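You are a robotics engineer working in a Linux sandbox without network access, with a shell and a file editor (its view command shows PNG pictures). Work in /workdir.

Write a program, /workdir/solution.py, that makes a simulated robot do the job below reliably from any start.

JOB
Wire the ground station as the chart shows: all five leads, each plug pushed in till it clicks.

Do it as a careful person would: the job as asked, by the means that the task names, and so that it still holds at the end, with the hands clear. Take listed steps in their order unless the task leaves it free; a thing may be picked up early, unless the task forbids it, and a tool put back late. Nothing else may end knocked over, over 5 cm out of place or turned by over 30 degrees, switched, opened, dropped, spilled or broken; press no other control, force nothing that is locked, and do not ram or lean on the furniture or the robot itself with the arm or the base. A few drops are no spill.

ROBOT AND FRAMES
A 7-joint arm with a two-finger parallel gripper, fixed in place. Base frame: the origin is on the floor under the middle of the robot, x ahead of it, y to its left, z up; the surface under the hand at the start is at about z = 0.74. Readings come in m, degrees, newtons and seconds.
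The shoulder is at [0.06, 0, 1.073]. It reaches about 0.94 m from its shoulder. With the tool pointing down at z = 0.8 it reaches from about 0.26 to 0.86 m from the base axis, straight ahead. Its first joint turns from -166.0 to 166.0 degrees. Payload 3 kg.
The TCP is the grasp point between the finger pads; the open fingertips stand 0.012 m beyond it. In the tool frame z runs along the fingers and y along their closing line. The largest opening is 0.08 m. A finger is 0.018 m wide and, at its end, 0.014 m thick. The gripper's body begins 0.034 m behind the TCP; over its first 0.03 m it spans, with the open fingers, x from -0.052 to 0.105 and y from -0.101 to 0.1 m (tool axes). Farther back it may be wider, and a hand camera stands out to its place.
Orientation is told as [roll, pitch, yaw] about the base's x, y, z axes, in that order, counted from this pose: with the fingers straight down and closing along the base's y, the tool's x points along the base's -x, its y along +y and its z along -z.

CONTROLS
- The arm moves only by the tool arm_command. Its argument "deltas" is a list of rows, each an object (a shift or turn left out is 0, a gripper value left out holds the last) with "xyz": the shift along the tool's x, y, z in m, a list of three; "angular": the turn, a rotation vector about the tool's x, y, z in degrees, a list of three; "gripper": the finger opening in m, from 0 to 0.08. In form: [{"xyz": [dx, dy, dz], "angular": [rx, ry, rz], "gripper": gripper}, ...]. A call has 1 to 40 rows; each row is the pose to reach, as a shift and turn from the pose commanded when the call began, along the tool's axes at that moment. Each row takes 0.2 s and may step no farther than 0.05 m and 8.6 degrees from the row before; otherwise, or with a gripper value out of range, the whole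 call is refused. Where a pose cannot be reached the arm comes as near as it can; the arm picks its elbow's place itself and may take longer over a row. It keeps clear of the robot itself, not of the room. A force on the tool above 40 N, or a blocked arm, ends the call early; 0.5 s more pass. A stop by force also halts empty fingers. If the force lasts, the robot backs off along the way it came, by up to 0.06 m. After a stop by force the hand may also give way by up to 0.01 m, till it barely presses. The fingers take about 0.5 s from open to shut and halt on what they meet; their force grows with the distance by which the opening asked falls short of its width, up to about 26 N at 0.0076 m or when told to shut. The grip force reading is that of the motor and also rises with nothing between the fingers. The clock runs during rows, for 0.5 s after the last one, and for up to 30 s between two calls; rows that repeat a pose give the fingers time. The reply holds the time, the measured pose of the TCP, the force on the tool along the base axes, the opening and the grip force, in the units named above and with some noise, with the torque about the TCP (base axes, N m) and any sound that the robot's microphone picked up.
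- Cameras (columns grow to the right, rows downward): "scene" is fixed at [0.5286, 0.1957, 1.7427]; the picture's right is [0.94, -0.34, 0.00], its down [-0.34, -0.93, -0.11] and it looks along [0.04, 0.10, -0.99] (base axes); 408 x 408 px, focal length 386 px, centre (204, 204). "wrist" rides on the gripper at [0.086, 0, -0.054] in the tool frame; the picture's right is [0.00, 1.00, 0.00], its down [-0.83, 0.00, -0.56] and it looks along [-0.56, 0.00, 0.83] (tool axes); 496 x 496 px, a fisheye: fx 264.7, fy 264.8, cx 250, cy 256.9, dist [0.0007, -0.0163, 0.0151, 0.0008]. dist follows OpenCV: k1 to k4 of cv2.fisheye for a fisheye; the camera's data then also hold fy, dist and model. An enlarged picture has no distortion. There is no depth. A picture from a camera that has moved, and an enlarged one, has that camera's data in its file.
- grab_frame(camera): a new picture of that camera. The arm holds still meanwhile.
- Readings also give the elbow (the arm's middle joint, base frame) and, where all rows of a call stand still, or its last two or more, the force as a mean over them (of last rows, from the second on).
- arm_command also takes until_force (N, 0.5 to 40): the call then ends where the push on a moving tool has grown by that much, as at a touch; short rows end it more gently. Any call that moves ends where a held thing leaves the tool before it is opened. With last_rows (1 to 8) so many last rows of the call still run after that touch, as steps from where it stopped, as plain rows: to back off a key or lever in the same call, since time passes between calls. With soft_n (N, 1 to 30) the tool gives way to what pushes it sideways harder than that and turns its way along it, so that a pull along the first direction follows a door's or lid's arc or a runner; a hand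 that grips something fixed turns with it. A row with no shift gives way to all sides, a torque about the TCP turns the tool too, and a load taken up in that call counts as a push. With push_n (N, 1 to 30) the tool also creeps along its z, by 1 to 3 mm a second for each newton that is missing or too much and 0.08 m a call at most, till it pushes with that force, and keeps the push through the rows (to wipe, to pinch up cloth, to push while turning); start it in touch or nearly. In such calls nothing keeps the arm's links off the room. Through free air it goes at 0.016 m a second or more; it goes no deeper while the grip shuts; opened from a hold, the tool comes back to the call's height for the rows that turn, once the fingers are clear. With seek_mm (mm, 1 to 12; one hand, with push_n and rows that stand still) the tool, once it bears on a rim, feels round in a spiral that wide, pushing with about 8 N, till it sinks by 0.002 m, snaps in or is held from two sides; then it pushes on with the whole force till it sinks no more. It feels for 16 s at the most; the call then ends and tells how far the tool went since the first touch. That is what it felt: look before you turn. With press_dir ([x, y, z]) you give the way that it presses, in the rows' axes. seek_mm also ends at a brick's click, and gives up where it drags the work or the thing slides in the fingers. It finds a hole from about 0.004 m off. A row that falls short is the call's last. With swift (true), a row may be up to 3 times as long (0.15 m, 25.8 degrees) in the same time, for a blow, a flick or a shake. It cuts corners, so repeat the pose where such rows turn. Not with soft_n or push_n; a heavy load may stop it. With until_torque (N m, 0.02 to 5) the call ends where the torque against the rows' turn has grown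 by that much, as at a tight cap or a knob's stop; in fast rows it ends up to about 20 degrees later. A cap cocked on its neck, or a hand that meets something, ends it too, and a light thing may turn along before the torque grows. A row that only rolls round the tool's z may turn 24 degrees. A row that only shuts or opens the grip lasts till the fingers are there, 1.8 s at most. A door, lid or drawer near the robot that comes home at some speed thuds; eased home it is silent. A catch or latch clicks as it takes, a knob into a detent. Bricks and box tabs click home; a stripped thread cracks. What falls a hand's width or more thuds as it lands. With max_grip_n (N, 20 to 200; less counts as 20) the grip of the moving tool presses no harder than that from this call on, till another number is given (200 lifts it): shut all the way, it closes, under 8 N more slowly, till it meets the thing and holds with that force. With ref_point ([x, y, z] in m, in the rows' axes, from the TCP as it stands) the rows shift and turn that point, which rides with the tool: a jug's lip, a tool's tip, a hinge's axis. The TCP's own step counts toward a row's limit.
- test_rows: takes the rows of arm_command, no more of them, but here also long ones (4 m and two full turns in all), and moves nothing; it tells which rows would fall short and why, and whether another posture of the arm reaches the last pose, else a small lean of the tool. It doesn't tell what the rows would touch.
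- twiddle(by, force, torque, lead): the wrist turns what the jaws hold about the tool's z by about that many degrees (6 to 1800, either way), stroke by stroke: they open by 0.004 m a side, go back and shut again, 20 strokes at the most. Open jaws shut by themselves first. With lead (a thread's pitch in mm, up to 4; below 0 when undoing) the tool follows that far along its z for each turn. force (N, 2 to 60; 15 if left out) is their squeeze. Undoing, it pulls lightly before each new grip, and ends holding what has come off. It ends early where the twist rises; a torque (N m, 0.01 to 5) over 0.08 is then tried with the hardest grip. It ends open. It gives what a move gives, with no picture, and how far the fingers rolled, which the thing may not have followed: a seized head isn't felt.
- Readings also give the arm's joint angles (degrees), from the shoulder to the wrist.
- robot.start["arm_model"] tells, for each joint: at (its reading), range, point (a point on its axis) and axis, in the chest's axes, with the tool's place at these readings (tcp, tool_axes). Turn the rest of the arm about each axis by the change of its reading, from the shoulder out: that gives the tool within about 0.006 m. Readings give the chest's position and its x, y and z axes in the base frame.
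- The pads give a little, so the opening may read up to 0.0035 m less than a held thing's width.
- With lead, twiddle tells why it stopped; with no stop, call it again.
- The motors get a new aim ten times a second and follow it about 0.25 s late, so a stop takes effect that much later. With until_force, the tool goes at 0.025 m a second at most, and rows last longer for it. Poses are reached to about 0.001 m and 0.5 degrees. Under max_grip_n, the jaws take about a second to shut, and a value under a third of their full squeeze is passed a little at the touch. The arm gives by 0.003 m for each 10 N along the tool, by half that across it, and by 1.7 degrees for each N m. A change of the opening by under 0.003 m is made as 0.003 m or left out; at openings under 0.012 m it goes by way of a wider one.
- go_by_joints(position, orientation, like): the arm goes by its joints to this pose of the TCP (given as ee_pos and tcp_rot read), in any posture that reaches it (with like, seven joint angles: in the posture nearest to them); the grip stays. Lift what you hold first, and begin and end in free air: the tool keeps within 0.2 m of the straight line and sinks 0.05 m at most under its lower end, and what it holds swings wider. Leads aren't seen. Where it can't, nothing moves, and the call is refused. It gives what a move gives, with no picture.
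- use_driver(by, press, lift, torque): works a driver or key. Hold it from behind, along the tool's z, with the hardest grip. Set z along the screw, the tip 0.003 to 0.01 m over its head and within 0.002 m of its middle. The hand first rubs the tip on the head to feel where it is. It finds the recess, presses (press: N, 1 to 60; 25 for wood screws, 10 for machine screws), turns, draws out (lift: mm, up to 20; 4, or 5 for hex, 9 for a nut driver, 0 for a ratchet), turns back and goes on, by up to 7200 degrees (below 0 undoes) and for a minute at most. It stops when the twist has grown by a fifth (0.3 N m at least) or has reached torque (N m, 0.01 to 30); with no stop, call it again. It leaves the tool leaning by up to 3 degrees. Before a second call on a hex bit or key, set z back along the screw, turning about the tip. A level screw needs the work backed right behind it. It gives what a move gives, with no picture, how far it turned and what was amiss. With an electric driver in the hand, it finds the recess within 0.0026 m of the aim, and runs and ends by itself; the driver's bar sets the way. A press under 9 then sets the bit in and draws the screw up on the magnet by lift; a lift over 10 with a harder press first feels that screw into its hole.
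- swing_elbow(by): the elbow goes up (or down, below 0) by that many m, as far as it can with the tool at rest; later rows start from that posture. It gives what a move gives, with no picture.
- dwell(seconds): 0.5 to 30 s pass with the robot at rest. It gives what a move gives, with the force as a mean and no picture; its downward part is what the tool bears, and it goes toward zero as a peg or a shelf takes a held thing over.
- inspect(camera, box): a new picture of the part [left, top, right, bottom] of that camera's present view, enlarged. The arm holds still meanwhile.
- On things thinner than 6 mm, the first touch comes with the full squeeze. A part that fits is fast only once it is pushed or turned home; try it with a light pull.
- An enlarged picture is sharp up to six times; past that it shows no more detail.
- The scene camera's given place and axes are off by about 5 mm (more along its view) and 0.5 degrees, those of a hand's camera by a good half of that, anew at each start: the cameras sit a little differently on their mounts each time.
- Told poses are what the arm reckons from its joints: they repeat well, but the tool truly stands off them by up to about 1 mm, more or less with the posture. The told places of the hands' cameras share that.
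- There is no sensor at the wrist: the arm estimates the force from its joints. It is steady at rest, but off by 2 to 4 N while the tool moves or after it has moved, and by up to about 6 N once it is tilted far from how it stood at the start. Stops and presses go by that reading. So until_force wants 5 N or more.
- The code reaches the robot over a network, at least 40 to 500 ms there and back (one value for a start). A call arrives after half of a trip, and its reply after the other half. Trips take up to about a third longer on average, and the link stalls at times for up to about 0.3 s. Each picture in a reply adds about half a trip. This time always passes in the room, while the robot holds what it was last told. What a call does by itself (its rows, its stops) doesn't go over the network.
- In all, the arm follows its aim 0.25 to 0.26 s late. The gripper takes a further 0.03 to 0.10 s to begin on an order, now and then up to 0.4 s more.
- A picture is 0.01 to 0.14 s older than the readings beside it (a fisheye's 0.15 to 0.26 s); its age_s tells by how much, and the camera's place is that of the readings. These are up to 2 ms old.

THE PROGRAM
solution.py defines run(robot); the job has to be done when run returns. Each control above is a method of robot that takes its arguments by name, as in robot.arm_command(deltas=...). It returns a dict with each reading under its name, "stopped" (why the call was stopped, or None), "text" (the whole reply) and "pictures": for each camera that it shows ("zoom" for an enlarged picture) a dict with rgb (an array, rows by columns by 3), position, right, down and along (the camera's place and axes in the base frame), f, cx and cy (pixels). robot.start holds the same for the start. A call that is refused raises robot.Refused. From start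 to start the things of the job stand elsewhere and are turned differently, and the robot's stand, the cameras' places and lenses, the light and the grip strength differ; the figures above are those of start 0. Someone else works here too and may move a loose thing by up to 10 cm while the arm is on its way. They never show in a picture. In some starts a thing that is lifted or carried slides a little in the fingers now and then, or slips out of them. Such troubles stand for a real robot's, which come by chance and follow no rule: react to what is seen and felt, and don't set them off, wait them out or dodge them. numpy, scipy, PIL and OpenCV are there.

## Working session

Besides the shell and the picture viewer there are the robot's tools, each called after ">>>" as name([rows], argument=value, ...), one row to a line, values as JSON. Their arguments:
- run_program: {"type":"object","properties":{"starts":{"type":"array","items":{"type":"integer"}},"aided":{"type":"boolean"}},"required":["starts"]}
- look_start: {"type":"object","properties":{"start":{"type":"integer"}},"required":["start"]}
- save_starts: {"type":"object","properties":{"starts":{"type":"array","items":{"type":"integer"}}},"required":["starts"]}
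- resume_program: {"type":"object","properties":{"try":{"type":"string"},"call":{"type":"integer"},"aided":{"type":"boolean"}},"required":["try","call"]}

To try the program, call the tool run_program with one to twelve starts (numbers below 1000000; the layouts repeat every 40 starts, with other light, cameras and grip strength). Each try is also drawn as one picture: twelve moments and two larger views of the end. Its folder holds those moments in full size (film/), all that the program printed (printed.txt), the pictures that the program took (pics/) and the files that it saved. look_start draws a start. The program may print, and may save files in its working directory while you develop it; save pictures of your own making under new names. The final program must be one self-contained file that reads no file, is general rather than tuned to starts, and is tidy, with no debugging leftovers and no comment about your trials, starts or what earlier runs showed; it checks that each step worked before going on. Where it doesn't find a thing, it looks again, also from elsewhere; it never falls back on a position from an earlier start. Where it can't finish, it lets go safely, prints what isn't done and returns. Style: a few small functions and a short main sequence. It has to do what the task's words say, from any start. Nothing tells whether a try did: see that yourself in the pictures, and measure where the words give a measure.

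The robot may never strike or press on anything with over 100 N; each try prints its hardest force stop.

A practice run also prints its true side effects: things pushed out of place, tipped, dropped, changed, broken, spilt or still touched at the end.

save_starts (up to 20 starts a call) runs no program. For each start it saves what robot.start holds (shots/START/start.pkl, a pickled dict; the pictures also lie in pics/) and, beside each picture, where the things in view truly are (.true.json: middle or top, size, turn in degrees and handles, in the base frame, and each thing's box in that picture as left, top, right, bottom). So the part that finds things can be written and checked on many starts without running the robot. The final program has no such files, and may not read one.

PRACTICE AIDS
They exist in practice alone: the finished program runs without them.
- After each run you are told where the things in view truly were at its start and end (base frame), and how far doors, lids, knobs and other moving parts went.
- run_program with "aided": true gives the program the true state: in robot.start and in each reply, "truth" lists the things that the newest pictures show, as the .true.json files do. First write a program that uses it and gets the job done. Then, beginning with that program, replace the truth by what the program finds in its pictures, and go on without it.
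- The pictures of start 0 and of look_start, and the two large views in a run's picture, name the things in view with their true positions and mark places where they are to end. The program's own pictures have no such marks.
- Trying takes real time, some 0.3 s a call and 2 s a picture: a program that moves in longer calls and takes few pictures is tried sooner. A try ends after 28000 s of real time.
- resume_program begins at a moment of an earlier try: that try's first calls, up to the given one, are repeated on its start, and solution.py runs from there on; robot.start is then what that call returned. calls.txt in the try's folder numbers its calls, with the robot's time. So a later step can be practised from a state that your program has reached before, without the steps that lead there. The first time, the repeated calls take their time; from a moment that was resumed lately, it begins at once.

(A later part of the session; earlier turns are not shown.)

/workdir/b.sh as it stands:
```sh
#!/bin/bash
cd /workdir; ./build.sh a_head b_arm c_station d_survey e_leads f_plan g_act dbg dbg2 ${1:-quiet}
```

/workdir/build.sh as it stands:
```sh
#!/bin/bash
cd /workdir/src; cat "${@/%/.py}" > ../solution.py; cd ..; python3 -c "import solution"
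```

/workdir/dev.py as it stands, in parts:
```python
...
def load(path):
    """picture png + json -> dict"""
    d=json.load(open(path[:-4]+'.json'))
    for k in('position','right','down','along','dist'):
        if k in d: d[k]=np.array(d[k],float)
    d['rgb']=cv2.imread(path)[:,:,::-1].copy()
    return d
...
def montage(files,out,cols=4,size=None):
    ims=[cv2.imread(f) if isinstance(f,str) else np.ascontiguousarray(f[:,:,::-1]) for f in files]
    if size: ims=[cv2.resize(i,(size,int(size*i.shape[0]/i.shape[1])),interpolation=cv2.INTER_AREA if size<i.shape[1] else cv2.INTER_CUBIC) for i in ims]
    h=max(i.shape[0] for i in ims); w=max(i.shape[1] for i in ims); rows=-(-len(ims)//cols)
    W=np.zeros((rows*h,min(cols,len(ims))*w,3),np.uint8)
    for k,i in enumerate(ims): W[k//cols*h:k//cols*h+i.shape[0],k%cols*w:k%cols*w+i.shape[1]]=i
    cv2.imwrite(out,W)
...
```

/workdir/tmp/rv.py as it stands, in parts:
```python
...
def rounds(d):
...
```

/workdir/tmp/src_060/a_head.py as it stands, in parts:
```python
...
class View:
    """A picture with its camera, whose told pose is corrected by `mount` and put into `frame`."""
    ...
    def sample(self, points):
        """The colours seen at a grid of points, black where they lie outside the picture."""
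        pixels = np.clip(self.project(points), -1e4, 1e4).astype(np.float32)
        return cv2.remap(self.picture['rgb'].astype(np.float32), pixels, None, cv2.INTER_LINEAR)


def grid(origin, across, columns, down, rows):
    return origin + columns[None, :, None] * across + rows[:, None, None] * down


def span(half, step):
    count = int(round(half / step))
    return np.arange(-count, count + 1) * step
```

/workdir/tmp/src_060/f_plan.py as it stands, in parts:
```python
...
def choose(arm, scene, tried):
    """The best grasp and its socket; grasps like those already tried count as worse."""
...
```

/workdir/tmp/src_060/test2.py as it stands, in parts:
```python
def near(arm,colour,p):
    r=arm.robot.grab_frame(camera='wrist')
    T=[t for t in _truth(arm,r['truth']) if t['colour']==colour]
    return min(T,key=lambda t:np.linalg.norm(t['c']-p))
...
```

View /workdir/tmp/m.png

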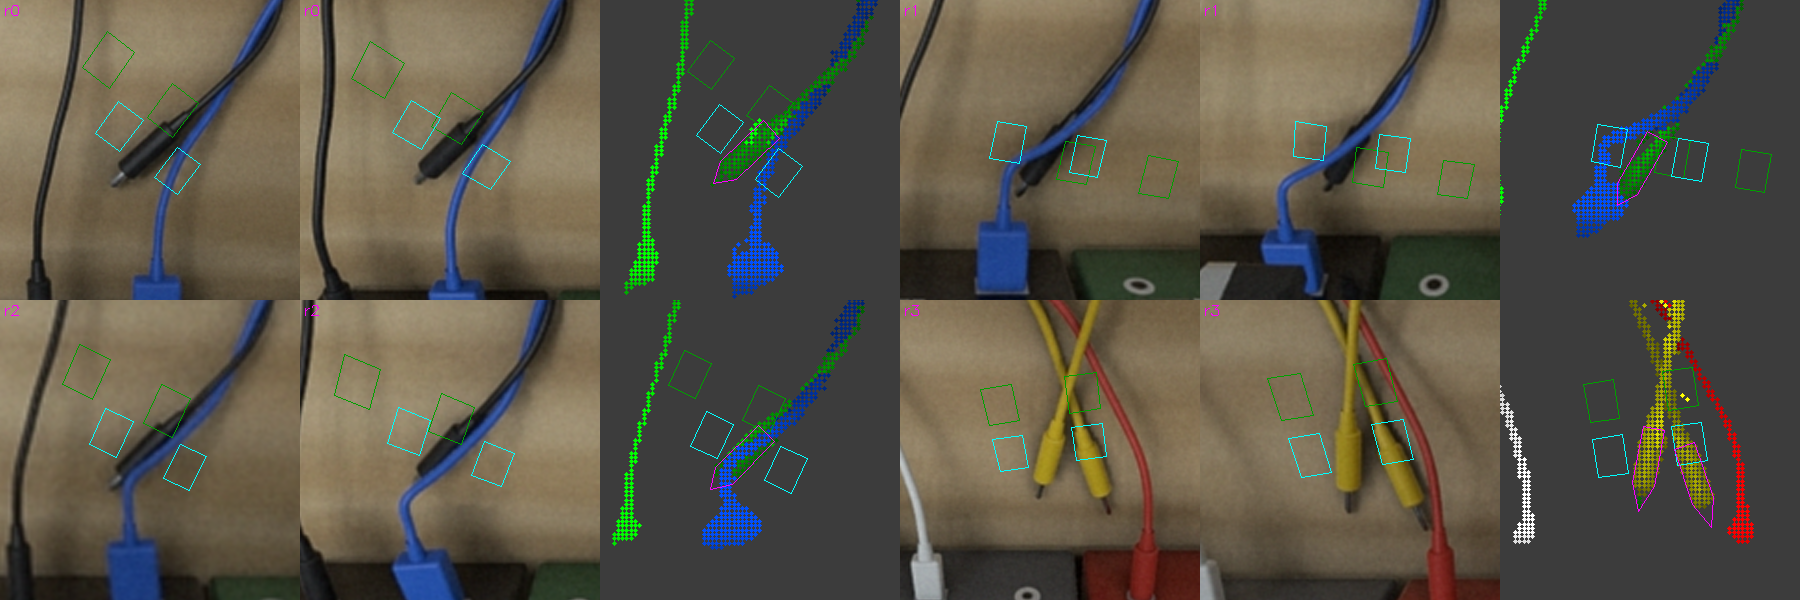

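```bash
cd /workdir && ./b.sh quiet
```

```text
(no output)
```

>>> run_program(starts=[217,218,220,221,222,223,224,225,226,228,229,230])

```text
start 217: the program ran to its end; ended at 601 s after 419 calls; force stops 0; side effects: none; picture: runs/064_start217/film.png
truly, at the start (base frame, m): yellow lead middle [0.252, 0.553, 0.742]; yellow lead plug middle [0.306, 0.637, 0.745], turned -47.0 degrees; yellow lead plug middle [0.339, 0.602, 0.745], turned -47.0 degrees; red lead middle [0.286, 0.448, 0.742]; red lead plug middle [0.377, 0.523, 0.745], turned -63.0 degrees; red lead plug middle [0.399, 0.48, 0.745], turned -63.0 degrees; white lead middle [0.378, 0.359, 0.742]; white lead plug middle [0.424, 0.45, 0.744], turned -40.0 degrees; white lead plug middle [0.46, 0.418, 0.744], turned -40.0 degrees; blue lead middle [0.504, 0.264, 0.745]; blue lead plug middle [0.523, 0.376, 0.745], turned -16.0 degrees; blue lead plug middle [0.569, 0.363, 0.745], turned -16.0 degrees; black lead middle [0.487, 0.197, 0.742]; black lead plug middle [0.549, 0.273, 0.745], turned -53.0 degrees; black lead plug middle [0.578, 0.235, 0.745], turned -53.0 degrees
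truly, at the end (base frame, m): yellow lead middle [0.312, 0.552, 0.759]; yellow lead plug middle [0.344, 0.652, 0.776], turned -45.0 degrees; yellow lead plug middle [0.415, 0.582, 0.776], turned -45.0 degrees; red lead middle [0.371, 0.474, 0.758]; red lead plug middle [0.374, 0.617, 0.775], turned -45.0 degrees; red lead plug middle [0.515, 0.477, 0.775], turned -45.0 degrees; white lead middle [0.433, 0.431, 0.759]; white lead plug middle [0.446, 0.548, 0.776], turned -45.0 degrees; white lead plug middle [0.548, 0.445, 0.776], turned -45.0 degrees; blue lead middle [0.476, 0.372, 0.759]; blue lead plug middle [0.477, 0.514, 0.776], turned -45.0 degrees; blue lead plug middle [0.622, 0.369, 0.776], turned -46.0 degrees; black lead middle [0.557, 0.307, 0.758]; black lead plug middle [0.58, 0.411, 0.775], turned -45.0 degrees; black lead plug middle [0.66, 0.332, 0.775], turned -45.0 degrees; lithium cell middle [0.884, 0.085, 0.779], turned 135.0 degrees
   !! short 243 [-0.0004 -0.009  -0.001 ]
10 of 10 plugs have clicked home.
rounds 14 cal 35 0.21 outs [1.5, 1.2, 1.8, 0.5, 0.5, 1.2, 0.5, 0.8, 1.4, 1.1] real 800

start 218: the program ran to its end; ended at 865 s after 489 calls; force stops 0; side effects: none; picture: runs/064_start218/film.png
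truly, at the start (base frame, m): yellow lead middle [0.319, 0.518, 0.742]; yellow lead plug middle [0.366, 0.605, 0.745], turned -42.0 degrees; yellow lead plug middle [0.402, 0.573, 0.745], turned -42.0 degrees; red lead middle [0.371, 0.414, 0.742]; red lead plug middle [0.428, 0.517, 0.745], turned -41.0 degrees; red lead plug middle [0.465, 0.485, 0.745], turned -41.0 degrees; white lead middle [0.463, 0.359, 0.742]; white lead plug middle [0.488, 0.457, 0.744], turned -28.0 degrees; white lead plug middle [0.53, 0.434, 0.744], turned -28.0 degrees; blue lead middle [0.56, 0.263, 0.744]; blue lead plug middle [0.589, 0.376, 0.745], turned -26.0 degrees; blue lead plug middle [0.632, 0.355, 0.745], turned -27.0 degrees; black lead middle [0.58, 0.207, 0.742]; black lead plug middle [0.643, 0.281, 0.745], turned -53.0 degrees; black lead plug middle [0.671, 0.243, 0.745], turned -54.0 degrees
truly, at the end (base frame, m): yellow lead middle [0.382, 0.552, 0.76]; yellow lead plug middle [0.415, 0.652, 0.776], turned -45.0 degrees; yellow lead plug middle [0.485, 0.582, 0.776], turned -45.0 degrees; red lead middle [0.443, 0.473, 0.759]; red lead plug middle [0.445, 0.617, 0.775], turned -45.0 degrees; red lead plug middle [0.586, 0.477, 0.776], turned -45.0 degrees; white lead middle [0.503, 0.431, 0.759]; white lead plug middle [0.517, 0.548, 0.776], turned -45.0 degrees; white lead plug middle [0.618, 0.445, 0.776], turned -46.0 degrees; blue lead middle [0.549, 0.37, 0.758]; blue lead plug middle [0.548, 0.514, 0.776], turned -45.0 degrees; blue lead plug middle [0.694, 0.368, 0.776], turned -45.0 degrees; black lead middle [0.626, 0.307, 0.761]; black lead plug middle [0.651, 0.412, 0.775], turned -45.0 degrees; black lead plug middle [0.73, 0.332, 0.775],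 turned -44.0 degrees; wiring chart middle [0.795, 0.586, 0.888], turned -51.0 degrees
r1 n72 2 yel (65,-53,5) h-20 s1.27 c0.8 a-3 m10 l3 | dz 0.2 F2 gap -1.3 | own 0.74 oth 0.00 sag 0.00 dep -9.3 pus -5.7 sag 0.00 dep -15.5 sag 0.00 dep -8.6 pus -0.72 OK
r7 n284 7 bla (391,-37,4) h13 s0.79 c6.8 CABLE a-60 m4 | dz -0.0 F2 gap -1.5 | park (420,-99) --
r8 n307 7 bla (381,-118,4) h55 s1.00 c0.2 a-3 | dz -0.1 F2 gap -1.1 | bac 16.2 own 0.97 oth 0.01 sag 0.00 dep -7.7 sag 0.00 dep -7.6 pus -0.82 OK
10 of 10 plugs have clicked home.
rounds 15 cal 35 0.10 outs [1.0, 1.2, 1.8, 0.6, 0.8, 0.8, 0.2, 1.0, 1.0, 2.0] real 1015

start 220: the program ran to its end; ended at 738 s after 428 calls; force stops 0; side effects: none; picture: runs/064_start220/film.png
truly, at the start (base frame, m): yellow lead middle [0.288, 0.505, 0.742]; yellow lead plug middle [0.33, 0.596, 0.745], turned -39.0 degrees; yellow lead plug middle [0.367, 0.566, 0.745], turned -39.0 degrees; red lead middle [0.319, 0.436, 0.742]; red lead plug middle [0.394, 0.527, 0.745], turned -52.0 degrees; red lead plug middle [0.424, 0.489, 0.745], turned -52.0 degrees; white lead middle [0.397, 0.372, 0.742]; white lead plug middle [0.446, 0.461, 0.744], turned -42.0 degrees; white lead plug middle [0.481, 0.429, 0.744], turned -42.0 degrees; blue lead middle [0.443, 0.259, 0.742]; blue lead plug middle [0.507, 0.358, 0.745], turned -45.0 degrees; blue lead plug middle [0.541, 0.324, 0.745], turned -45.0 degrees; black lead middle [0.566, 0.206, 0.742]; black lead plug middle [0.586, 0.302, 0.745], turned -25.0 degrees; black lead plug middle [0.629, 0.281, 0.745], turned -25.0 degrees
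truly, at the end (base frame, m): yellow lead middle [0.311, 0.553, 0.759]; yellow lead plug middle [0.344, 0.652, 0.776], turned -45.0 degrees; yellow lead plug middle [0.414, 0.582, 0.776], turned -45.0 degrees; red lead middle [0.371, 0.475, 0.758]; red lead plug middle [0.374, 0.617, 0.776], turned -45.0 degrees; red lead plug middle [0.515, 0.477, 0.776], turned -45.0 degrees; white lead middle [0.433, 0.43, 0.761]; white lead plug middle [0.446, 0.547, 0.776], turned -43.0 degrees; white lead plug middle [0.548, 0.445, 0.776], turned -45.0 degrees; blue lead middle [0.478, 0.37, 0.758]; blue lead plug middle [0.477, 0.514, 0.776], turned -45.0 degrees; blue lead plug middle [0.623, 0.368, 0.776], turned -45.0 degrees; black lead middle [0.556, 0.307, 0.762]; black lead plug middle [0.58, 0.412, 0.776], turned -45.0 degrees; black lead plug middle [0.66, 0.332, 0.776], turned -45.0 degrees; wiring chart middle [0.712, 0.603, 0.888], turned -54.0 degrees
10 of 10 plugs have clicked home.
rounds 14 cal 33 0.21 outs [0.8, 1.0, 0.8, 1.3, 0.7, 0.5, 0.0, 0.8, 1.1, 0.5] real 905

start 221: the program ran to its end; ended at 750 s after 524 calls; force stops 0; side effects: none; picture: runs/064_start221/film.png
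truly, at the start (base frame, m): yellow lead middle [0.35, 0.441, 0.744]; yellow lead plug middle [0.422, 0.522, 0.745], turned -50.0 degrees; yellow lead plug middle [0.436, 0.47, 0.745], turned -51.0 degrees; red lead middle [0.358, 0.375, 0.743]; red lead plug middle [0.454, 0.418, 0.746], turned -87.0 degrees; red lead plug middle [0.484, 0.385, 0.745], turned -75.0 degrees; white lead middle [0.482, 0.255, 0.742]; white lead plug middle [0.539, 0.34, 0.744], turned -47.0 degrees; white lead plug middle [0.571, 0.305, 0.744], turned -47.0 degrees; blue lead middle [0.506, 0.178, 0.742]; blue lead plug middle [0.595, 0.255, 0.745], turned -61.0 degrees; blue lead plug middle [0.618, 0.213, 0.745], turned -61.0 degrees; black lead middle [0.621, 0.08, 0.742]; black lead plug middle [0.674, 0.162, 0.745], turned -46.0 degrees; black lead plug middle [0.707, 0.127, 0.745], turned -46.0 degrees
truly, at the end (base frame, m): yellow lead middle [0.418, 0.446, 0.759]; yellow lead plug middle [0.45, 0.546, 0.776], turned -45.0 degrees; yellow lead plug middle [0.521, 0.475, 0.776], turned -45.0 degrees; red lead middle [0.472, 0.393, 0.757]; red lead plug middle [0.48, 0.511, 0.776], turned -43.0 degrees; red lead plug middle [0.621, 0.371, 0.775], turned -45.0 degrees; white lead middle [0.539, 0.325, 0.759]; white lead plug middle [0.552, 0.442, 0.776], turned -45.0 degrees; white lead plug middle [0.654, 0.339, 0.776], turned -45.0 degrees; blue lead middle [0.584, 0.264, 0.758]; blue lead plug middle [0.584, 0.408, 0.776], turned -45.0 degrees; blue lead plug middle [0.729, 0.262, 0.776], turned -45.0 degrees; black lead middle [0.684, 0.214, 0.795]; black lead plug middle [0.686, 0.306, 0.776], turned -45.0 degrees; black lead plug middle [0.766, 0.226, 0.776],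 turned -45.0 degrees; wiring chart middle [0.812, 0.587, 0.888], turned -39.0 degrees
r8 n296 1 red (149,-73,5) h-45 s0.98 c6.4 CABLE a-49 m8 z44 | dz 0.4 F-1 gap -4.0 MISS | --
r9 n316 5 red (145,-98,6) h-29 s0.98 c7.0 CABLE a-60 | dz 0.5 F-2 gap -1.0 | park (140,-149) --
r11 n371 1 red (148,-58,8) h-49 s0.94 c6.2 CABLE p-8 a-40 m12 z17 | dz 0.2 F-1 gap -1.0 | park (130,-119) lif 1.00 --
   !! call 410 stopped in row 4: the held thing left the tool; the commanded pose is now the measured one [-3.7, 1.2, -0.6]
r12 n396 1 red (147,-85,10) h-34 s0.88 c2.4 p-23 a-4 e(-7,-11,4) fla 11.9 gap 10.5 f 1.8 | dz -0.9 F-1 gap -1.0 | bac 28.0 own 0.87 oth 0.00 --
10 of 10 plugs have clicked home.
rounds 18 cal 35 0.18 outs [0.9, 1.0, 0.5, 0.9, 0.5, 0.5, 0.8, 0.8, 0.5, 0.8] real 1009

start 222: the program ran to its end; ended at 716 s after 492 calls; force stops 0; side effects: none; picture: runs/064_start222/film.png
truly, at the start (base frame, m): yellow lead middle [0.263, 0.502, 0.742]; yellow lead plug middle [0.329, 0.576, 0.745], turned -56.0 degrees; yellow lead plug middle [0.356, 0.536, 0.745], turned -56.0 degrees; red lead middle [0.357, 0.43, 0.742]; red lead plug middle [0.437, 0.516, 0.745], turned -54.0 degrees; red lead plug middle [0.465, 0.477, 0.745], turned -54.0 degrees; white lead middle [0.439, 0.318, 0.742]; white lead plug middle [0.481, 0.411, 0.744], turned -37.0 degrees; white lead plug middle [0.519, 0.381, 0.744], turned -37.0 degrees; blue lead middle [0.564, 0.22, 0.744]; blue lead plug middle [0.552, 0.337, 0.745], turned -6.0 degrees; blue lead plug middle [0.606, 0.331, 0.746], turned -11.0 degrees; black lead middle [0.592, 0.216, 0.745]; black lead plug middle [0.675, 0.261, 0.745], turned -77.0 degrees; black lead plug middle [0.693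, 0.218, 0.745], turned -78.0 degrees
truly, at the end (base frame, m): yellow lead middle [0.348, 0.516, 0.759]; yellow lead plug middle [0.379, 0.617, 0.776], turned -45.0 degrees; yellow lead plug middle [0.45, 0.546, 0.776], turned -45.0 degrees; red lead middle [0.406, 0.439, 0.759]; red lead plug middle [0.41, 0.582, 0.776], turned -45.0 degrees; red lead plug middle [0.55, 0.441, 0.776], turned -45.0 degrees; white lead middle [0.466, 0.397, 0.758]; white lead plug middle [0.481, 0.512, 0.776], turned -45.0 degrees; white lead plug middle [0.583, 0.409, 0.775], turned -46.0 degrees; blue lead middle [0.512, 0.334, 0.759]; blue lead plug middle [0.513, 0.479, 0.776], turned -45.0 degrees; blue lead plug middle [0.656, 0.333, 0.776], turned -48.0 degrees; black lead middle [0.592, 0.272, 0.759]; black lead plug middle [0.615, 0.376, 0.776], turned -45.0 degrees; black lead plug middle [0.695, 0.296, 0.776], turned -45.0 degrees; wiring chart middle [0.727, 0.65, 0.888], turned -54.0 degrees
r1 n69 6 whi (259,-72,4) h-40 s1.15 c0.6 a-3 m10 | dz 0.2 F2 gap -0.6 | own 0.88 oth 0.00 sag 0.00 pus -7.1 sag 0.00 pus -8.0 sag 0.00 pus -0.38 sag 0.18 pus -0.92 OK
r6 n260 5 red (157,-52,5) h-25 s1.10 c6.4 CABLE a-50 | dz 0.4 F2 gap -1.3 | park (130,-109) --
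10 of 10 plugs have clicked home.
rounds 15 cal 34 0.17 outs [0.5, 0.5, 0.5, 0.6, 0.3, 0.8, 0.8, 0.8, 1.6, 0.8] real 980

start 223: the program ran to its end; ended at 727 s after 480 calls; force stops 0; side effects: none; picture: runs/064_start223/film.png
truly, at the start (base frame, m): yellow lead middle [0.333, 0.573, 0.742]; yellow lead plug middle [0.39, 0.655, 0.745], turned -49.0 degrees; yellow lead plug middle [0.422, 0.618, 0.745], turned -49.0 degrees; red lead middle [0.394, 0.468, 0.742]; red lead plug middle [0.452, 0.571, 0.745], turned -41.0 degrees; red lead plug middle [0.488, 0.539, 0.745], turned -41.0 degrees; white lead middle [0.506, 0.422, 0.742]; white lead plug middle [0.546, 0.516, 0.744], turned -36.0 degrees; white lead plug middle [0.584, 0.487, 0.744], turned -36.0 degrees; blue lead middle [0.528, 0.347, 0.742]; blue lead plug middle [0.614, 0.426, 0.745], turned -60.0 degrees; blue lead plug middle [0.639, 0.384, 0.745], turned -60.0 degrees; black lead middle [0.575, 0.228, 0.742]; black lead plug middle [0.64, 0.301, 0.745], turned -56.0 degrees; black lead plug middle [0.667, 0.262, 0.745], turned -56.0 degrees
truly, at the end (base frame, m): yellow lead middle [0.419, 0.585, 0.762]; yellow lead plug middle [0.45, 0.688, 0.776], turned -45.0 degrees; yellow lead plug middle [0.521, 0.617, 0.776], turned -45.0 degrees; red lead middle [0.478, 0.509, 0.758]; red lead plug middle [0.48, 0.653, 0.775], turned -45.0 degrees; red lead plug middle [0.621, 0.512, 0.776], turned -45.0 degrees; white lead middle [0.538, 0.467, 0.759]; white lead plug middle [0.552, 0.583, 0.776], turned -45.0 degrees; white lead plug middle [0.654, 0.48, 0.776], turned -46.0 degrees; blue lead middle [0.585, 0.404, 0.758]; blue lead plug middle [0.583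, 0.549, 0.776], turned -44.0 degrees; blue lead plug middle [0.729, 0.404, 0.776], turned -45.0 degrees; black lead middle [0.663, 0.342, 0.759]; black lead plug middle [0.686, 0.447, 0.776], turned -45.0 degrees; black lead plug middle [0.766, 0.367, 0.776], turned -45.0 degrees; lithium cell middle [0.99, 0.12, 0.779], turned 135.0 degrees
r7 n262 2 yel (50,-38,5) h-7 s1.02 c7.2 CABLE a-69 m-4 | dz 1.0 F1 gap -1.0 | park (30,-99) --
r10 n352 7 bla (359,-88,4) h46 s1.01 c0.4 a-3 l3 | dz 0.1 F1 gap -1.1 | own 0.58 oth 0.36 park (340,-79) --
10 of 10 plugs have clicked home.
rounds 16 cal 35 0.17 outs [0.2, 1.8, 2.3, 0.5, 0.9, 0.9, 0.5, 1.8, 0.7, 2.3] real 986

start 224: the program ran to its end; ended at 636 s after 446 calls; force stops 1, the hardest at 40 N; side effects: none; picture: runs/064_start224/film.png
truly, at the start (base frame, m): yellow lead middle [0.405, 0.476, 0.742]; yellow lead plug middle [0.454, 0.563, 0.745], turned -43.0 degrees; yellow lead plug middle [0.489, 0.53, 0.745], turned -43.0 degrees; red lead middle [0.399, 0.381, 0.742]; red lead plug middle [0.485, 0.461, 0.745], turned -59.0 degrees; red lead plug middle [0.51, 0.42, 0.745], turned -59.0 degrees; white lead middle [0.51, 0.3, 0.742]; white lead plug middle [0.553, 0.392, 0.744], turned -38.0 degrees; white lead plug middle [0.59, 0.362, 0.744], turned -38.0 degrees; blue lead middle [0.605, 0.24, 0.742]; blue lead plug middle [0.663, 0.337, 0.745], turned -47.0 degrees; blue lead plug middle [0.704, 0.309, 0.745], turned -42.0 degrees; black lead middle [0.574, 0.186, 0.744]; black lead plug middle [0.632, 0.264, 0.745], turned -48.0 degrees; black lead plug middle [0.66, 0.23, 0.745], turned -50.0 degrees
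truly, at the end (base frame, m): yellow lead middle [0.454, 0.48, 0.763]; yellow lead plug middle [0.485, 0.582, 0.776], turned -45.0 degrees; yellow lead plug middle [0.556, 0.511, 0.776], turned -45.0 degrees; red lead middle [0.513, 0.403, 0.758]; red lead plug middle [0.516, 0.547, 0.775], turned -45.0 degrees; red lead plug middle [0.656, 0.406, 0.776], turned -45.0 degrees; white lead middle [0.569, 0.368, 0.757]; white lead plug middle [0.587, 0.477, 0.776], turned -45.0 degrees; white lead plug middle [0.689, 0.374, 0.775], turned -45.0 degrees; blue lead middle [0.621, 0.298, 0.757]; blue lead plug middle [0.619, 0.443, 0.776], turned -45.0 degrees; blue lead plug middle [0.764, 0.298, 0.776], turned -45.0 degrees; black lead middle [0.697, 0.236, 0.762]; black lead plug middle [0.721, 0.341, 0.776], turned -45.0 degrees; black lead plug middle [0.801, 0.261, 0.776], turned -45.0 degrees; wiring chart middle [0.826, 0.573, 0.888], turned -53.0 degrees
   !! call 108 stopped in row 1: the force on the tool passed its limit at 40 N (the readings are from after the stop); the commanded pose is now the measured one [1.6, 0.8, -0.1]
10 of 10 plugs have clicked home.
rounds 15 cal 35 0.16 outs [0.8, 1.5, 0.5, 0.5, 0.1, 1.0, 0.5, 0.5, 0.9, 1.2] real 893

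start 225: the program ran to its end; ended at 764 s after 446 calls; force stops 0; side effects: none; picture: runs/064_start225/film.png
truly, at the start (base frame, m): yellow lead middle [0.321, 0.559, 0.742]; yellow lead plug middle [0.377, 0.641, 0.745], turned -48.0 degrees; yellow lead plug middle [0.409, 0.606, 0.745], turned -48.0 degrees; red lead middle [0.397, 0.488, 0.742]; red lead plug middle [0.493, 0.556, 0.745], turned -67.0 degrees; red lead plug middle [0.512, 0.512, 0.745], turned -67.0 degrees; white lead middle [0.534, 0.394, 0.742]; white lead plug middle [0.554, 0.494, 0.744], turned -25.0 degrees; white lead plug middle [0.597, 0.473, 0.744], turned -25.0 degrees; blue lead middle [0.621, 0.31, 0.742]; blue lead plug middle [0.657, 0.422, 0.745], turned -29.0 degrees; blue lead plug middle [0.699, 0.398, 0.745], turned -29.0 degrees; black lead middle [0.669, 0.258, 0.742]; black lead plug middle [0.716, 0.344, 0.745], turned -43.0 degrees; black lead plug middle [0.752, 0.311, 0.745], turned -43.0 degrees
truly, at the end (base frame, m): yellow lead middle [0.418, 0.587, 0.758]; yellow lead plug middle [0.45, 0.688, 0.776], turned -45.0 degrees; yellow lead plug middle [0.521, 0.617, 0.775], turned -45.0 degrees; red lead middle [0.476, 0.511, 0.758]; red lead plug middle [0.48, 0.653, 0.776], turned -45.0 degrees; red lead plug middle [0.621, 0.512, 0.775], turned -45.0 degrees; white lead middle [0.538, 0.467, 0.761]; white lead plug middle [0.552, 0.583, 0.776], turned -44.0 degrees; white lead plug middle [0.654, 0.48, 0.776], turned -45.0 degrees; blue lead middle [0.585, 0.405, 0.757]; blue lead plug middle [0.583, 0.55, 0.776], turned -45.0 degrees; blue lead plug middle [0.729, 0.404, 0.776], turned -45.0 degrees; black lead middle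 [0.661, 0.343, 0.762]; black lead plug middle [0.686, 0.447, 0.776], turned -45.0 degrees; black lead plug middle [0.766, 0.367, 0.776], turned -45.0 degrees; lithium cell middle [0.99, 0.12, 0.779], turned 135.0 degrees
r5 n196 7 bla (417,-27,4) h-4 s0.99 c6.8 CABLE p3 a-59 m4 | dz 0.4 F0 gap -1.3 | park (419,-99) --
10 of 10 plugs have clicked home.
rounds 15 cal 35 0.19 outs [0.5, 0.5, 0.8, 1.4, 0.4, 0.5, 0.5, 0.5, 0.5, 0.4] real 998

start 226: the program ran to its end; ended at 1191 s after 686 calls; force stops 1, the hardest at 40 N; side effects: none; picture: runs/064_start226/film.png
truly, at the start (base frame, m): yellow lead middle [0.291, 0.504, 0.742]; yellow lead plug middle [0.347, 0.586, 0.745], turned -48.0 degrees; yellow lead plug middle [0.379, 0.551, 0.745], turned -48.0 degrees; red lead middle [0.398, 0.422, 0.742]; red lead plug middle [0.423, 0.537, 0.745], turned -24.0 degrees; red lead plug middle [0.467, 0.517, 0.745], turned -24.0 degrees; white lead middle [0.46, 0.374, 0.742]; white lead plug middle [0.526, 0.453, 0.744], turned -55.0 degrees; white lead plug middle [0.552, 0.412, 0.744], turned -49.0 degrees; blue lead middle [0.422, 0.283, 0.743]; blue lead plug middle [0.467, 0.393, 0.746], turned -36.0 degrees; blue lead plug middle [0.515, 0.355, 0.745], turned -39.0 degrees; black lead middle [0.601, 0.223, 0.742]; black lead plug middle [0.669, 0.293, 0.745], turned -58.0 degrees; black lead plug middle [0.694, 0.252, 0.745], turned -58.0 degrees
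truly, at the end (base frame, m): yellow lead middle [0.379, 0.558, 0.78]; yellow lead plug middle [0.415, 0.652, 0.776], turned -45.0 degrees; yellow lead plug middle [0.485, 0.582, 0.776], turned -46.0 degrees; red lead middle [0.443, 0.473, 0.758]; red lead plug middle [0.445, 0.617, 0.775], turned -46.0 degrees; red lead plug middle [0.586, 0.477, 0.776], turned -45.0 degrees; white lead middle [0.503, 0.431, 0.758]; white lead plug middle [0.517, 0.548, 0.775], turned -45.0 degrees; white lead plug middle [0.618, 0.445, 0.775], turned -46.0 degrees; blue lead middle [0.55, 0.368, 0.758]; blue lead plug middle [0.548, 0.514, 0.776], turned -45.0 degrees; blue lead plug middle [0.694, 0.368, 0.776], turned -45.0 degrees; black lead middle [0.627, 0.307, 0.759]; black lead plug middle [0.651, 0.412, 0.776], turned -46.0 degrees; black lead plug middle [0.73, 0.332, 0.776], turned -45.0 degrees; wiring chart middle [0.792, 0.594, 0.888], turned -45.0 degrees
r1 n71 7 bla (420,-27,5) h-6 s1.14 c6.0 CABLE p4 a-39 m4 | dz 0.3 F0 gap -1.4 | park (410,-59) --
   !! short 172 [-0.0009 -0.0086 -0.0061]
   !! short 173 [-0.0011 -0.0087 -0.0059]
   !! short 174 [-0.0009 -0.0102 -0.0084]
r4 n158 2 yel (68,-79,4) h-31 s1.20 c5.6 a-3 z17 e(-13,-22,0) | dz -0.6 F-0 gap -1.4 | own 0.78 oth 0.00 sag 0.00 dep -11.0 pus 0.39 park (40,-79) --
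r5 n193 2 yel (33,-56,6) h48 s1.19 c4.2 p13 a-1 m-32 fla 12.8 gap 9.3 f 1.4 | dz -0.0 F-0 gap -1.0 | own 0.81 oth 0.00 sag 0.00 dep -15.4 sag 0.00 dep -14.9 sag 0.00 dep -14.8 sag 0.00 dep -14.8 sag 0.00 dep -15.0 sag 0.00 dep -14.1 sag 0.00 dep -13.9 park (50,-79) --
   !! call 296 stopped in row 4: the force on the tool passed its limit at 40 N (the readings are from after the stop); the commanded pose is now the measured one [-0.4, -0.8, -0.6]
r10 n411 4 blu (220,-139,8) h59 s0.97 c7.2 CABLE a-40 m4 | dz 0.5 F-0 gap -1.4 | park (249,-169) --
r11 n434 4 blu (241,-159,12) h61 s0.87 c5.0 a0 m20 fla 16.5 gap 20.8 f 1.9 fla 16.3 gap 20.8 f 4.7 fla 15.3 gap 20.5 f 23.0 | dz 3.6 F4 gap -0.8 | bac 20.2 park (240,-190) --
r14 n527 1 red (34,-129,6) h65 s1.11 c2.0 p4 a-6 | dz 3.4 F7 gap -1.4 | bac 6.9 own 0.93 oth 0.00 sag 0.00 dep -7.8 sag 0.00 dep -7.7 sag 0.00 dep -11.4 sag 0.00 dep -7.8 sag 0.00 dep -7.0 pus 3.3 OK
10 of 10 plugs have clicked home.
rounds 20 cal 35 0.18 outs [0.9, 1.0, 1.0, 0.6, 0.5, 0.8, 0.2, 0.2, 0.5, 1.0] real 1287

start 228: the program ran to its end; ended at 1548 s after 871 calls; force stops 0; side effects: none; picture: runs/064_start228/film.png
truly, at the start (base frame, m): yellow lead middle [0.597, 0.06, 0.742]; yellow lead plug middle [0.694, 0.084, 0.745], turned -90.0 degrees; yellow lead plug middle [0.694, 0.035, 0.745], turned -90.0 degrees; red lead middle [0.646, -0.012, 0.742]; red lead plug middle [0.76, 0.016, 0.745], turned -88.0 degrees; red lead plug middle [0.762, -0.032, 0.745], turned -88.0 degrees; white lead middle [0.579, -0.035, 0.743]; white lead plug middle [0.679, -0.016, 0.744], turned -93.0 degrees; white lead plug middle [0.676, -0.064, 0.744], turned -93.0 degrees; blue lead middle [0.639, -0.257, 0.744];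 blue lead plug middle [0.744, -0.203, 0.745], turned -75.0 degrees; blue lead plug middle [0.754, -0.25, 0.745], turned -76.0 degrees; black lead middle [0.637, -0.32, 0.744]; black lead plug middle [0.733, -0.308, 0.745], turned -95.0 degrees; black lead plug middle [0.73, -0.352, 0.745], turned -95.0 degrees
truly, at the end (base frame, m): yellow lead middle [0.71, 0.07, 0.759]; yellow lead plug middle [0.804, 0.118, 0.776], turned -90.0 degrees; yellow lead plug middle [0.803, 0.018, 0.775], turned -90.0 degrees; red lead middle [0.698, -0.027, 0.758]; red lead plug middle [0.801, 0.072, 0.776], turned -90.0 degrees; red lead plug middle [0.801, -0.127, 0.776], turned -90.0 degrees; white lead middle [0.71, -0.1, 0.762]; white lead plug middle [0.803, -0.028, 0.776], turned -90.0 degrees; white lead plug middle [0.802, -0.173, 0.776], turned -90.0 degrees; blue lead middle [0.713, -0.181, 0.784]; blue lead plug middle [0.801, -0.074, 0.776], turned -89.0 degrees; blue lead plug middle [0.801, -0.28, 0.776], turned -90.0 degrees; black lead middle [0.745, -0.239, 0.801]; black lead plug middle [0.801, -0.219, 0.776], turned -90.0 degrees; black lead plug middle [0.801, -0.332, 0.776], turned -90.0 degrees; wiring chart middle [1.101, -0.11, 0.888], turned -105.0 degrees
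r2 n102 9 bla (457,-102,5) h-45 s1.14 c1.8 p4 a-2 l10 | dz 0.2 F-0 gap -1.5 | own 0.58 oth 0.18 park (470,-109) --
r3 n123 9 bla (469,-109,5) h-45 s1.28 c1.8 a-3 l10 | dz 0.1 F0 gap -1.5 | own 0.63 oth 0.14 park (449,-129) --
r10 n344 9 bla (456,-123,5) h-46 s1.29 c1.8 p4 a-2 l10 | dz 0.6 F-0 gap -1.5 | own 0.62 oth 0.16 park (490,-139) --
r12 n402 7 bla (426,-64,9) h-53 s0.82 c9.9 CABLE p-14 a-104 m92 | dz 0.2 F1 gap -1.7 | park (410,-119) --
r13 n425 7 bla (404,-75,7) h-47 s0.92 c9.9 a-7 m10 l3 e(-18,-23,14) | dz -0.4 F2 gap -1.5 | bac 63.9 own 0.29 oth 0.40 park (459,-130) <pop, pop@436> --
r14 n450 7 bla (476,-110,8) h-3 s0.88 c7.9 p-7 a-1 m-20 z17 e(10,23,0) | dz 0.2 F0 gap -1.5 | own 0.94 oth 0.02 sag 1.00 dep -7.2 pus -7.6 sag 0.42 dep -7.1 pus -5.9 sag 1.03 dep -10.4 sag 0.96 dep -10.7 sag 0.22 dep -7.0 pus -3.9 sag 0.00 dep -8.6 sag 1.5 dep -11.3 park (539,-139) --
r15 n544 7 bla (536,-136,6) h-28 s1.29 c0.5 a0 | dz 0.2 F1 gap -1.1 | own 0.97 oth 0.00 sag 5.0 park (550,-129) --
r18 n640 7 bla (436,-130,6) h-43 s1.22 c2.3 p-5 a-4 e(11,-11,13) | dz 0.7 F1 gap -1.5 | own 0.88 oth 0.02 sag 0.00 dep -5.8 pus -2.4 sag 0.00 dep -6.2 pus -1.4 sag 0.00 dep -8.6 sag 0.00 dep -8.2 sag 0.00 dep -6.0 pus -0.73 sag 0.00 dep -5.6 pus -0.65 sag 0.00 dep -8.0 park (439,-159) --
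r19 n736 7 bla (404,-121,5) h-22 s1.10 c4.3 p5 a-2 m-20 e(17,19,4) | dz 0.1 F2 gap -1.1 | own 0.87 oth 0.03 sag 0.14 dep -5.3 pus 3.1 <pop@755> OK
10 of 10 plugs have clicked home.
rounds 25 cal 35 0.12 outs [1.2, 1.0, 1.2, 0.9, 1.4, 1.0, 0.5, 0.8, 0.5, 1.2] real 1648

start 229: the program ran to its end; ended at 829 s after 550 calls; force stops 0; side effects: none; picture: runs/064_start229/film.png
truly, at the start (base frame, m): yellow lead middle [0.316, 0.477, 0.744]; yellow lead plug middle [0.354, 0.567, 0.745], turned -34.0 degrees; yellow lead plug middle [0.365, 0.558, 0.745], turned -19.0 degrees; red lead middle [0.37, 0.466, 0.742]; red lead plug middle [0.47, 0.534, 0.745], turned -69.0 degrees; red lead plug middle [0.482, 0.486, 0.745], turned -62.0 degrees; white lead middle [0.498, 0.365, 0.742]; white lead plug middle [0.532, 0.461, 0.744], turned -33.0 degrees; white lead plug middle [0.572, 0.434, 0.744], turned -33.0 degrees; blue lead middle [0.537, 0.298, 0.742]; blue lead plug middle [0.607, 0.392, 0.745], turned -48.0 degrees; blue lead plug middle [0.638, 0.357, 0.745], turned -48.0 degrees; black lead middle [0.632, 0.246, 0.742]; black lead plug middle [0.676, 0.334, 0.745], turned -40.0 degrees; black lead plug middle [0.712, 0.303, 0.745], turned -40.0 degrees
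truly, at the end (base frame, m): yellow lead middle [0.383, 0.552, 0.759]; yellow lead plug middle [0.415, 0.652, 0.776], turned -45.0 degrees; yellow lead plug middle [0.485, 0.582, 0.775], turned -45.0 degrees; red lead middle [0.441, 0.475, 0.757]; red lead plug middle [0.445, 0.617, 0.776], turned -45.0 degrees; red lead plug middle [0.586, 0.477, 0.775], turned -45.0 degrees; white lead middle [0.503, 0.431, 0.759]; white lead plug middle [0.517, 0.547, 0.776], turned -42.0 degrees; white lead plug middle [0.619, 0.445, 0.775], turned -45.0 degrees; blue lead middle [0.55, 0.368, 0.757]; blue lead plug middle [0.548, 0.514, 0.776], turned -44.0 degrees; blue lead plug middle [0.694, 0.368, 0.776], turned -45.0 degrees; black lead middle [0.631, 0.305, 0.762]; black lead plug middle [0.651, 0.412, 0.776], turned -45.0 degrees; black lead plug middle [0.731, 0.332, 0.776], turned -45.0 degrees; wiring chart middle [0.717, 0.68, 0.888], turned -40.0 degrees
r1 n72 7 bla (396,-38,4) h9 s1.17 c4.9 p4 a1 l3 z18 | dz 6.0 F10 gap 6.0 MISS | --
r6 n211 7 bla (396,-38,5) h10 s1.17 c6.0 CABLE a-40 | dz 0.3 F1 gap -1.6 | park (410,-89) --
r7 n234 7 bla (391,-77,5) h30 s1.03 c2.3 a-3 e(7,-12,4) | dz 0.0 F1 gap -1.2 | bac 17.9 own 0.94 oth 0.02 sag 0.00 dep -9.3 sag 0.00 dep -7.4 pus 3.9 OK
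r10 n338 0 yel (17,-118,5) h0 s1.20 c6.0 a0 z17 e(0,25,0) | dz 5.0 F10 gap -10.0 MISS | --
r11 n360 0 yel (15,-127,6) h0 s1.27 c6.4 CABLE a-49 m-4 | dz 0.8 F1 gap -1.2 | park (9,-200) --
r13 n413 2 yel (93,-107,5) h-52 s1.20 c0.2 p-5 a-4 | dz 0.3 F1 gap -1.4 | own 0.53 oth 0.34 park (110,-69) --
10 of 10 plugs have clicked home.
rounds 20 cal 35 0.14 outs [1.5, 0.8, 1.0, 1.5, 0.5, 0.7, 1.2, 1.5, 0.7, 1.0] real 1101

start 230: the program ran to its end; ended at 3055 s after 2070 calls; force stops 5, the hardest at 40 N; side effects: none; picture: runs/064_start230/film.png
truly, at the start (base frame, m): yellow lead middle [0.257, 0.412, 0.742]; yellow lead plug middle [0.303, 0.5, 0.745], turned -42.0 degrees; yellow lead plug middle [0.339, 0.468, 0.745], turned -42.0 degrees; red lead middle [0.353, 0.407, 0.743]; red lead plug middle [0.379, 0.521, 0.745], turned -24.0 degrees; red lead plug middle [0.422, 0.503, 0.745], turned -25.0 degrees; white lead middle [0.38, 0.402, 0.743]; white lead plug middle [0.455, 0.469, 0.745], turned -61.0 degrees; white lead plug middle [0.478, 0.429, 0.744], turned -61.0 degrees; blue lead middle [0.504, 0.219, 0.743]; blue lead plug middle [0.502, 0.336, 0.745], turned -12.0 degrees; blue lead plug middle [0.549, 0.327, 0.745], turned -10.0 degrees; black lead middle [0.503, 0.188, 0.745]; black lead plug middle [0.554, 0.273, 0.746], turned -45.0 degrees; black lead plug middle [0.596, 0.226, 0.745], turned -56.0 degrees
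truly, at the end (base frame, m): yellow lead middle [0.312, 0.552, 0.759]; yellow lead plug middle [0.344, 0.652, 0.776], turned -45.0 degrees; yellow lead plug middle [0.414, 0.582, 0.776], turned -46.0 degrees; red lead middle [0.371, 0.474, 0.758]; red lead plug middle [0.374, 0.617, 0.776], turned -44.0 degrees; red lead plug middle [0.515, 0.476, 0.776], turned -45.0 degrees; white lead middle [0.425, 0.445, 0.759]; white lead plug middle [0.446, 0.548, 0.776], turned -45.0 degrees; white lead plug middle [0.548, 0.445, 0.776], turned -45.0 degrees; blue lead middle [0.57, 0.316, 0.769]; blue lead plug middle [0.455, 0.383, 0.751], turned -62.0 degrees; blue lead plug middle [0.623, 0.368, 0.776], turned 135.0 degrees; black lead middle [0.58, 0.319, 0.773]; black lead plug middle [0.578, 0.41, 0.775], turned -49.0 degrees; black lead plug middle [0.659, 0.331, 0.775], turned -49.0 degrees; wiring chart middle [0.681, 0.705, 0.888], turned -32.0 degrees
p 10.5 rol 1.00 gap 20.3 z 13.0 fla 13.0 gap 10.9 f 16.5 sin 0.97 alo 12.0 gap 10.9 rol 1.00 gap 19.9 z 13.1 fla 13.1 gap 4.6 f 1.10 sin 0.00 alo 10.0 gap 4.6 | dz 0.4 F1 gap -16.4 | park (239,-159) --
r50 n1747 4 blu (258,-160,10) h80 s0.75 c3.2 a-3 sin 0.97 alo 4.0 gap 10.5 rol 1.00 gap 19.9 z 12.9 fla 12.9 gap 10.5 f 2.8 sin 0.97 alo 0.00 gap 10.5 rol 1.00 gap 20.3 z 13.3 fla 13.3 gap 10.5 f 1.2 sin 0.97 alo 1.00 gap 10.5 | dz 0.5 F1 gap -10.5 | park (290,-109) --
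r51 n1789 4 blu (285,-107,11) h46 s0.84 c5.3 a-3 m10 e(11,-7,4) fla 13.0 gap 19.2 f 2.1 sin 0.97 alo 12.0 gap 10.5 | dz 0.3 F1 gap -10.5 | bac 43.7 park (320,-89) --
r52 n1816 4 blu (303,-100,11) h45 s0.86 c1.0 p8 a-3 sin 0.97 alo 12.0 gap 10.5 | dz 0.3 F1 gap -10.5 | park (279,-140) --
r53 n1838 4 blu (274,-151,12) h75 s0.76 c3.0 p8 a-3 fla 13.1 gap 19.2 f 3.8 sin 0.97 alo 12.0 gap 10.5 rol 1.00 gap 19.9 z 13.1 fla 13.1 gap 10.5 f 3.9 sin 0.97 alo -1.00 gap 10.5 rol 1.00 gap 20.6 z 13.2 fla 13.2 gap 10.5 f -0.60 sin -0.97 alo 5.0 gap 10.5 | dz 0.4 F-0 gap -10.5 | park (330,-109) --
r54 n1882 4 blu (310,-112,7) h52 s0.90 c0.5 p-12 a-1 fla 13.2 gap 19.6 f 5.8 sin 0.97 alo 12.0 gap 10.5 | dz 0.4 F1 gap -10.5 | park (299,-170) --
r55 n1910 4 blu (275,-170,16) h83 s0.81 c2.0 p16 a-4 fla 13.3 gap 19.6 f 2.1 sin 0.97 alo 5.0 gap 10.5 rol 1.00 gap 20.3 z 13.1 fla 13.2 gap 10.5 f 0.00 sin 0.97 alo 5.0 gap 10.5 rol 1.00 gap 20.3 z 13.1 fla 13.2 gap 10.5 f 1.8 sin 0.97 alo 9.0 gap 10.5 | dz 0.3 F2 gap -10.5 | park (330,-89) --
   !! call 1964 stopped in row 1: the force on the tool passed its limit at 40 N (the readings are from after the stop); the commanded pose is now the measured one [2.5, -0.5, 2.6]
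r56 n1956 4 blu (311,-88,9) h42 s0.82 c2.1 p-7 a0 sin -0.97 alo 2.0 gap 10.5 | dz 0.3 F2 gap -10.5 | park (319,-99) --
r57 n1981 4 blu (301,-99,11) h45 s0.88 c8.0 CABLE a-65 m80 | dz 3.2 F10 gap -0.8 | park (330,-99) --
r58 n2002 4 blu (312,-122,14) h65 s0.85 c6.6 CABLE p8 a-40 m4 | dz 3.6 F8 gap -1.6 | park (310,-159) lif 1.00 --
r59 n2025 4 blu (298,-173,12) h75 s0.79 c2.7 a0 fla 13.0 gap 19.6 f 1.5 sin 0.97 alo -1.00 gap 10.5 rol 1.00 gap 20.3 z 13.1 fla 13.2 gap 10.9 f 0.20 sin 0.97 alo 12.0 gap 10.9 rol 1.00 gap 20.6 z 13.2 fla 13.2 gap 4.6 f 14.3 sin 0.26 alo 12.0 gap 4.6 | dz 0.6 F0 gap -16.4 | park (340,-120) --
Not done: the blue lead is not plugged into recorder SCREEN OUT.
9 of 10 plugs have clicked home.
rounds 58 cal 35 0.22 outs [1.2, 1.2, 1.0, 0.5, inf, 1.2, 0.5, 3.8, 0.5, 2.0] real 3072
```

```bash
cd /workdir && cut -c1-235 runs/064_start230/lines.txt | sed -n '1,26p'
```

```text
r0 n38 3 whi (208,-61,6) h-16 s1.23 c0.2 a-3 | dz -0.0 F3 gap -0.7 | own 0.86 oth 0.00 sag 0.00 pus -0.04 OK
r1 n71 6 whi (251,-74,5) h-19 s1.17 c0.2 a-3 | dz 0.3 F-2 gap -0.9 | own 0.90 oth 0.00 sag 0.00 pus 1.00 OK
r2 n102 1 red (117,-81,6) h19 s1.24 c0.2 a-3 | dz 0.4 F2 gap -0.9 | own 0.87 oth 0.00 sag 0.00 dep -7.1 pus 4.9 OK
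r3 n136 5 red (182,-55,7) h0 s1.16 c0.2 p-5 a-4 | dz 0.2 F1 gap -1.2 | own 0.91 oth 0.00 sag 0.00 dep -6.7 pus 4.0 OK
r4 n170 8 blu (375,-96,6) h35 s1.11 c0.2 a-3 | dz 0.2 F1 gap -0.7 | own 0.99 oth 0.00 sag 0.00 pus -1.6 OK
r5 n197 4 blu (302,-95,6) h29 s0.95 c0.3 a-3 | dz 0.3 F2 gap -0.7 | bac 11.0 own 0.99 oth 0.00 sag 0.00 pus -0.49 OK
r6 n230 9 bla (448,-145,6) h-65 s1.27 c0.2 a-3 | dz 0.0 F1 gap -0.9 | own 0.91 oth 0.00 sag 0.00 dep -6.5 pus 5.1 OK
r7 n262 7 bla (418,-76,8) h-56 s1.00 c9.3 p-15 a-1 m32 e(28,10,15) fla 15.5 gap 9.8 f 1.10 fla 14.4 gap 9.8 f 12.1 fla 14.4 gap 9.8 f 11.8 | dz 2.0 F0 gap -1.2 | park (440,-69) --
r8 n288 7 bla (430,-73,6) h-53 s0.99 c4.1 p-4 a-1 m20 l10 | dz 0.5 F0 gap -0.9 | own 0.72 oth 0.02 <pop@296> sag 0.40 dep -10.1 sag 1.4 dep -7.9 sag 2.0 dep -9.6 sag 1.04 dep -7.9 sag 0.97 dep -7.8 sag 0.52 dep -7.0 pus -4.4 sag 1.5 de
r9 n378 0 yel (79,-151,6) h3 s1.25 c2.1 a-3 e(0,-13,4) | dz 0.2 F4 gap -1.2 | bac 14.8 own 0.79 oth 0.00 sag 0.00 dep -8.9 pus 4.1 OK
r10 n411 2 yel (127,-138,6) h-71 s1.25 c0.2 a-3 | dz 0.1 F2 gap -1.2 | own 0.64 oth 0.00 sag 0.00 dep -10.3 pus 2.8 OK
r11 n445 9 bla (466,-207,9) h-163 s0.94 c0.6 p-12 a-4 m350 fla 13.2 gap 10.1 f 3.3 | dz 0.4 F2 gap -1.2 | own 0.97 oth 0.00 sag 0.00 dep -8.3 sag 0.00 dep -8.0 sag 0.00 dep -9.6 sag 0.00 dep -7.8 sag 0.00 dep -6.7 pus 4.0 OK
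r12 n517 7 bla (433,-87,8) h-104 s1.03 c9.3 CABLE p-16 a-44 m12 z32 e(-25,0,0) | dz -0.5 F0 gap -4.0 MISS | --
r13 n537 7 bla (439,-44,8) h-64 s0.89 c17.4 CABLE p-18 a-42 m44 z26 e(-8,-24,0) | dz 0.4 F1 gap -0.2 | park (490,-79) <pop@545> --
r15 n572 7 bla (392,-89,9) h-53 s0.99 c2.7 p-8 a-1 m10 | dz 10.5 F1 gap 8.9 MISS | --
r16 n592 8 blu (341,-78,10) h25 s0.79 c3.2 p-14 a-4 fla 13.1 gap 20.6 f 2.8 | dz 0.3 F2 gap -0.7 | own 0.93 oth 0.03 sag 0.00 pus -5.5 sag 0.00 pus -7.5 sag 0.00 pus -7.8 sag 0.00 pus -5.4 sag 0.00 pus -8.5 sag 0.00 pus -9.1 sag 0.00 p
r17 n691 7 bla (390,-63,9) h-40 s0.67 c6.8 p-23 a-4 m20 fla 12.9 gap 10.5 f 3.9 | dz 0.2 F2 gap -1.2 | own 0.92 oth 0.00 sag 0.08 dep -5.4 pus 3.0 OK
r18 n727 8 blu (291,-26,9) h65 s0.76 c12.4 CABLE p-14 a-67 m-44 e(27,-12,8) | dz 4.1 F7 gap -1.6 | park (299,-99) lif 1.00 --
r20 n761 8 blu (266,-20,11) h56 s0.76 c9.2 CABLE p-11 a-95 m-68 z23 | dz -0.3 F1 gap -1.6 | park (280,-129) lif 1.00 --
r21 n795 <pop@772> 4 blu (220,-90,21) h59 s0.88 c4.6 p-7 a-7 m-10 l3 z26 e(19,-16,0) | dz -0.3 F-0 gap -16.8 MISS | --
r22 n815 8 blu (346,-74,9) h78 s0.92 c7.6 CABLE p-17 a-66 m-32 | dz 0.4 F0 gap -1.2 | park (460,-109) --
r23 n837 4 blu (206,-98,17) h79 s0.89 c3.6 p-8 a-3 m-20 l10 fla 14.6 gap 19.6 f -1.2 sin 0.97 alo 10.0 gap 10.5 | dz 0.4 F-1 gap -10.5 | park (139,-59) --
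r24 n877 <pop@854> 3 whi (138,-20,4) h5 s1.26 c5.8 a-7 l10 z18 | dz 0.3 F1 gap -1.1 | own 0.58 oth 0.00 sag 0.00 pus 3.6 OK
r25 n908 8 blu (343,-99,14) h67 s0.79 c6.1 p-16 a-2 m-10 e(-16,-25,22) | dz 10.8 F0 gap 9.8 MISS | --
r26 n930 4 blu (180,-99,11) h80 s0.80 c8.4 p-10 a-7 m-20 l6 fla 14.0 gap 19.9 f 1.3 sin 0.97 alo 12.0 gap 10.5 | dz 0.3 F1 gap -10.5 | park (189,-69) --
r27 n955 4 blu (187,-85,12) h75 s0.88 c7.1 CABLE p-6 a-62 m8 z35 | dz 0.0 F0 gap -1.6 | park (260,-160) lif 1.00 --
```

```bash
cd /workdir && cat tmp/t_o3.py | head -20; C="0.33,-0.11,0.015" ./py - <<'EOF'
import sys; sys.path.insert(0,'tmp')
from rv import *
R=rounds('064_start230')
def ov(k,size=(400,300),H=0.17,C=(0.33,-0.11,0.015)):
    V=[View(load(l['file']),l['frame'],l['mount']) for l in R[k]['scan']]; V.sort(key=lambda v:v.eye[0])
    P=grid(np.array(C),-X,span(H,2*H/size[0]),Y,span(H*size[1]/size[0],2*H/size[0]))
    W=[V[2],V[4]]; near=np.argmin([abs(P[...,0]-v.eye[0]-0.06*(i==0)*-1) for i,v in enumerate(W)],0)
    im=np.choose(near[...,None],[v.sample(P) for v in W]).astype(np.uint8)
    cv2.putText(im,'r%d'%k,(3,15),0,0.5,(255,0,255),2); return im
montage([ov(k) for k in (0,6,7,8,9,10,11,12,14,17,22,50)],'tmp/m.png',4)
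EOF
```

```text
from rv import *
import sys
montage([overview(sys.argv[1],int(k),(660,300)) for k in sys.argv[2:]],'tmp/m.png',3)
```

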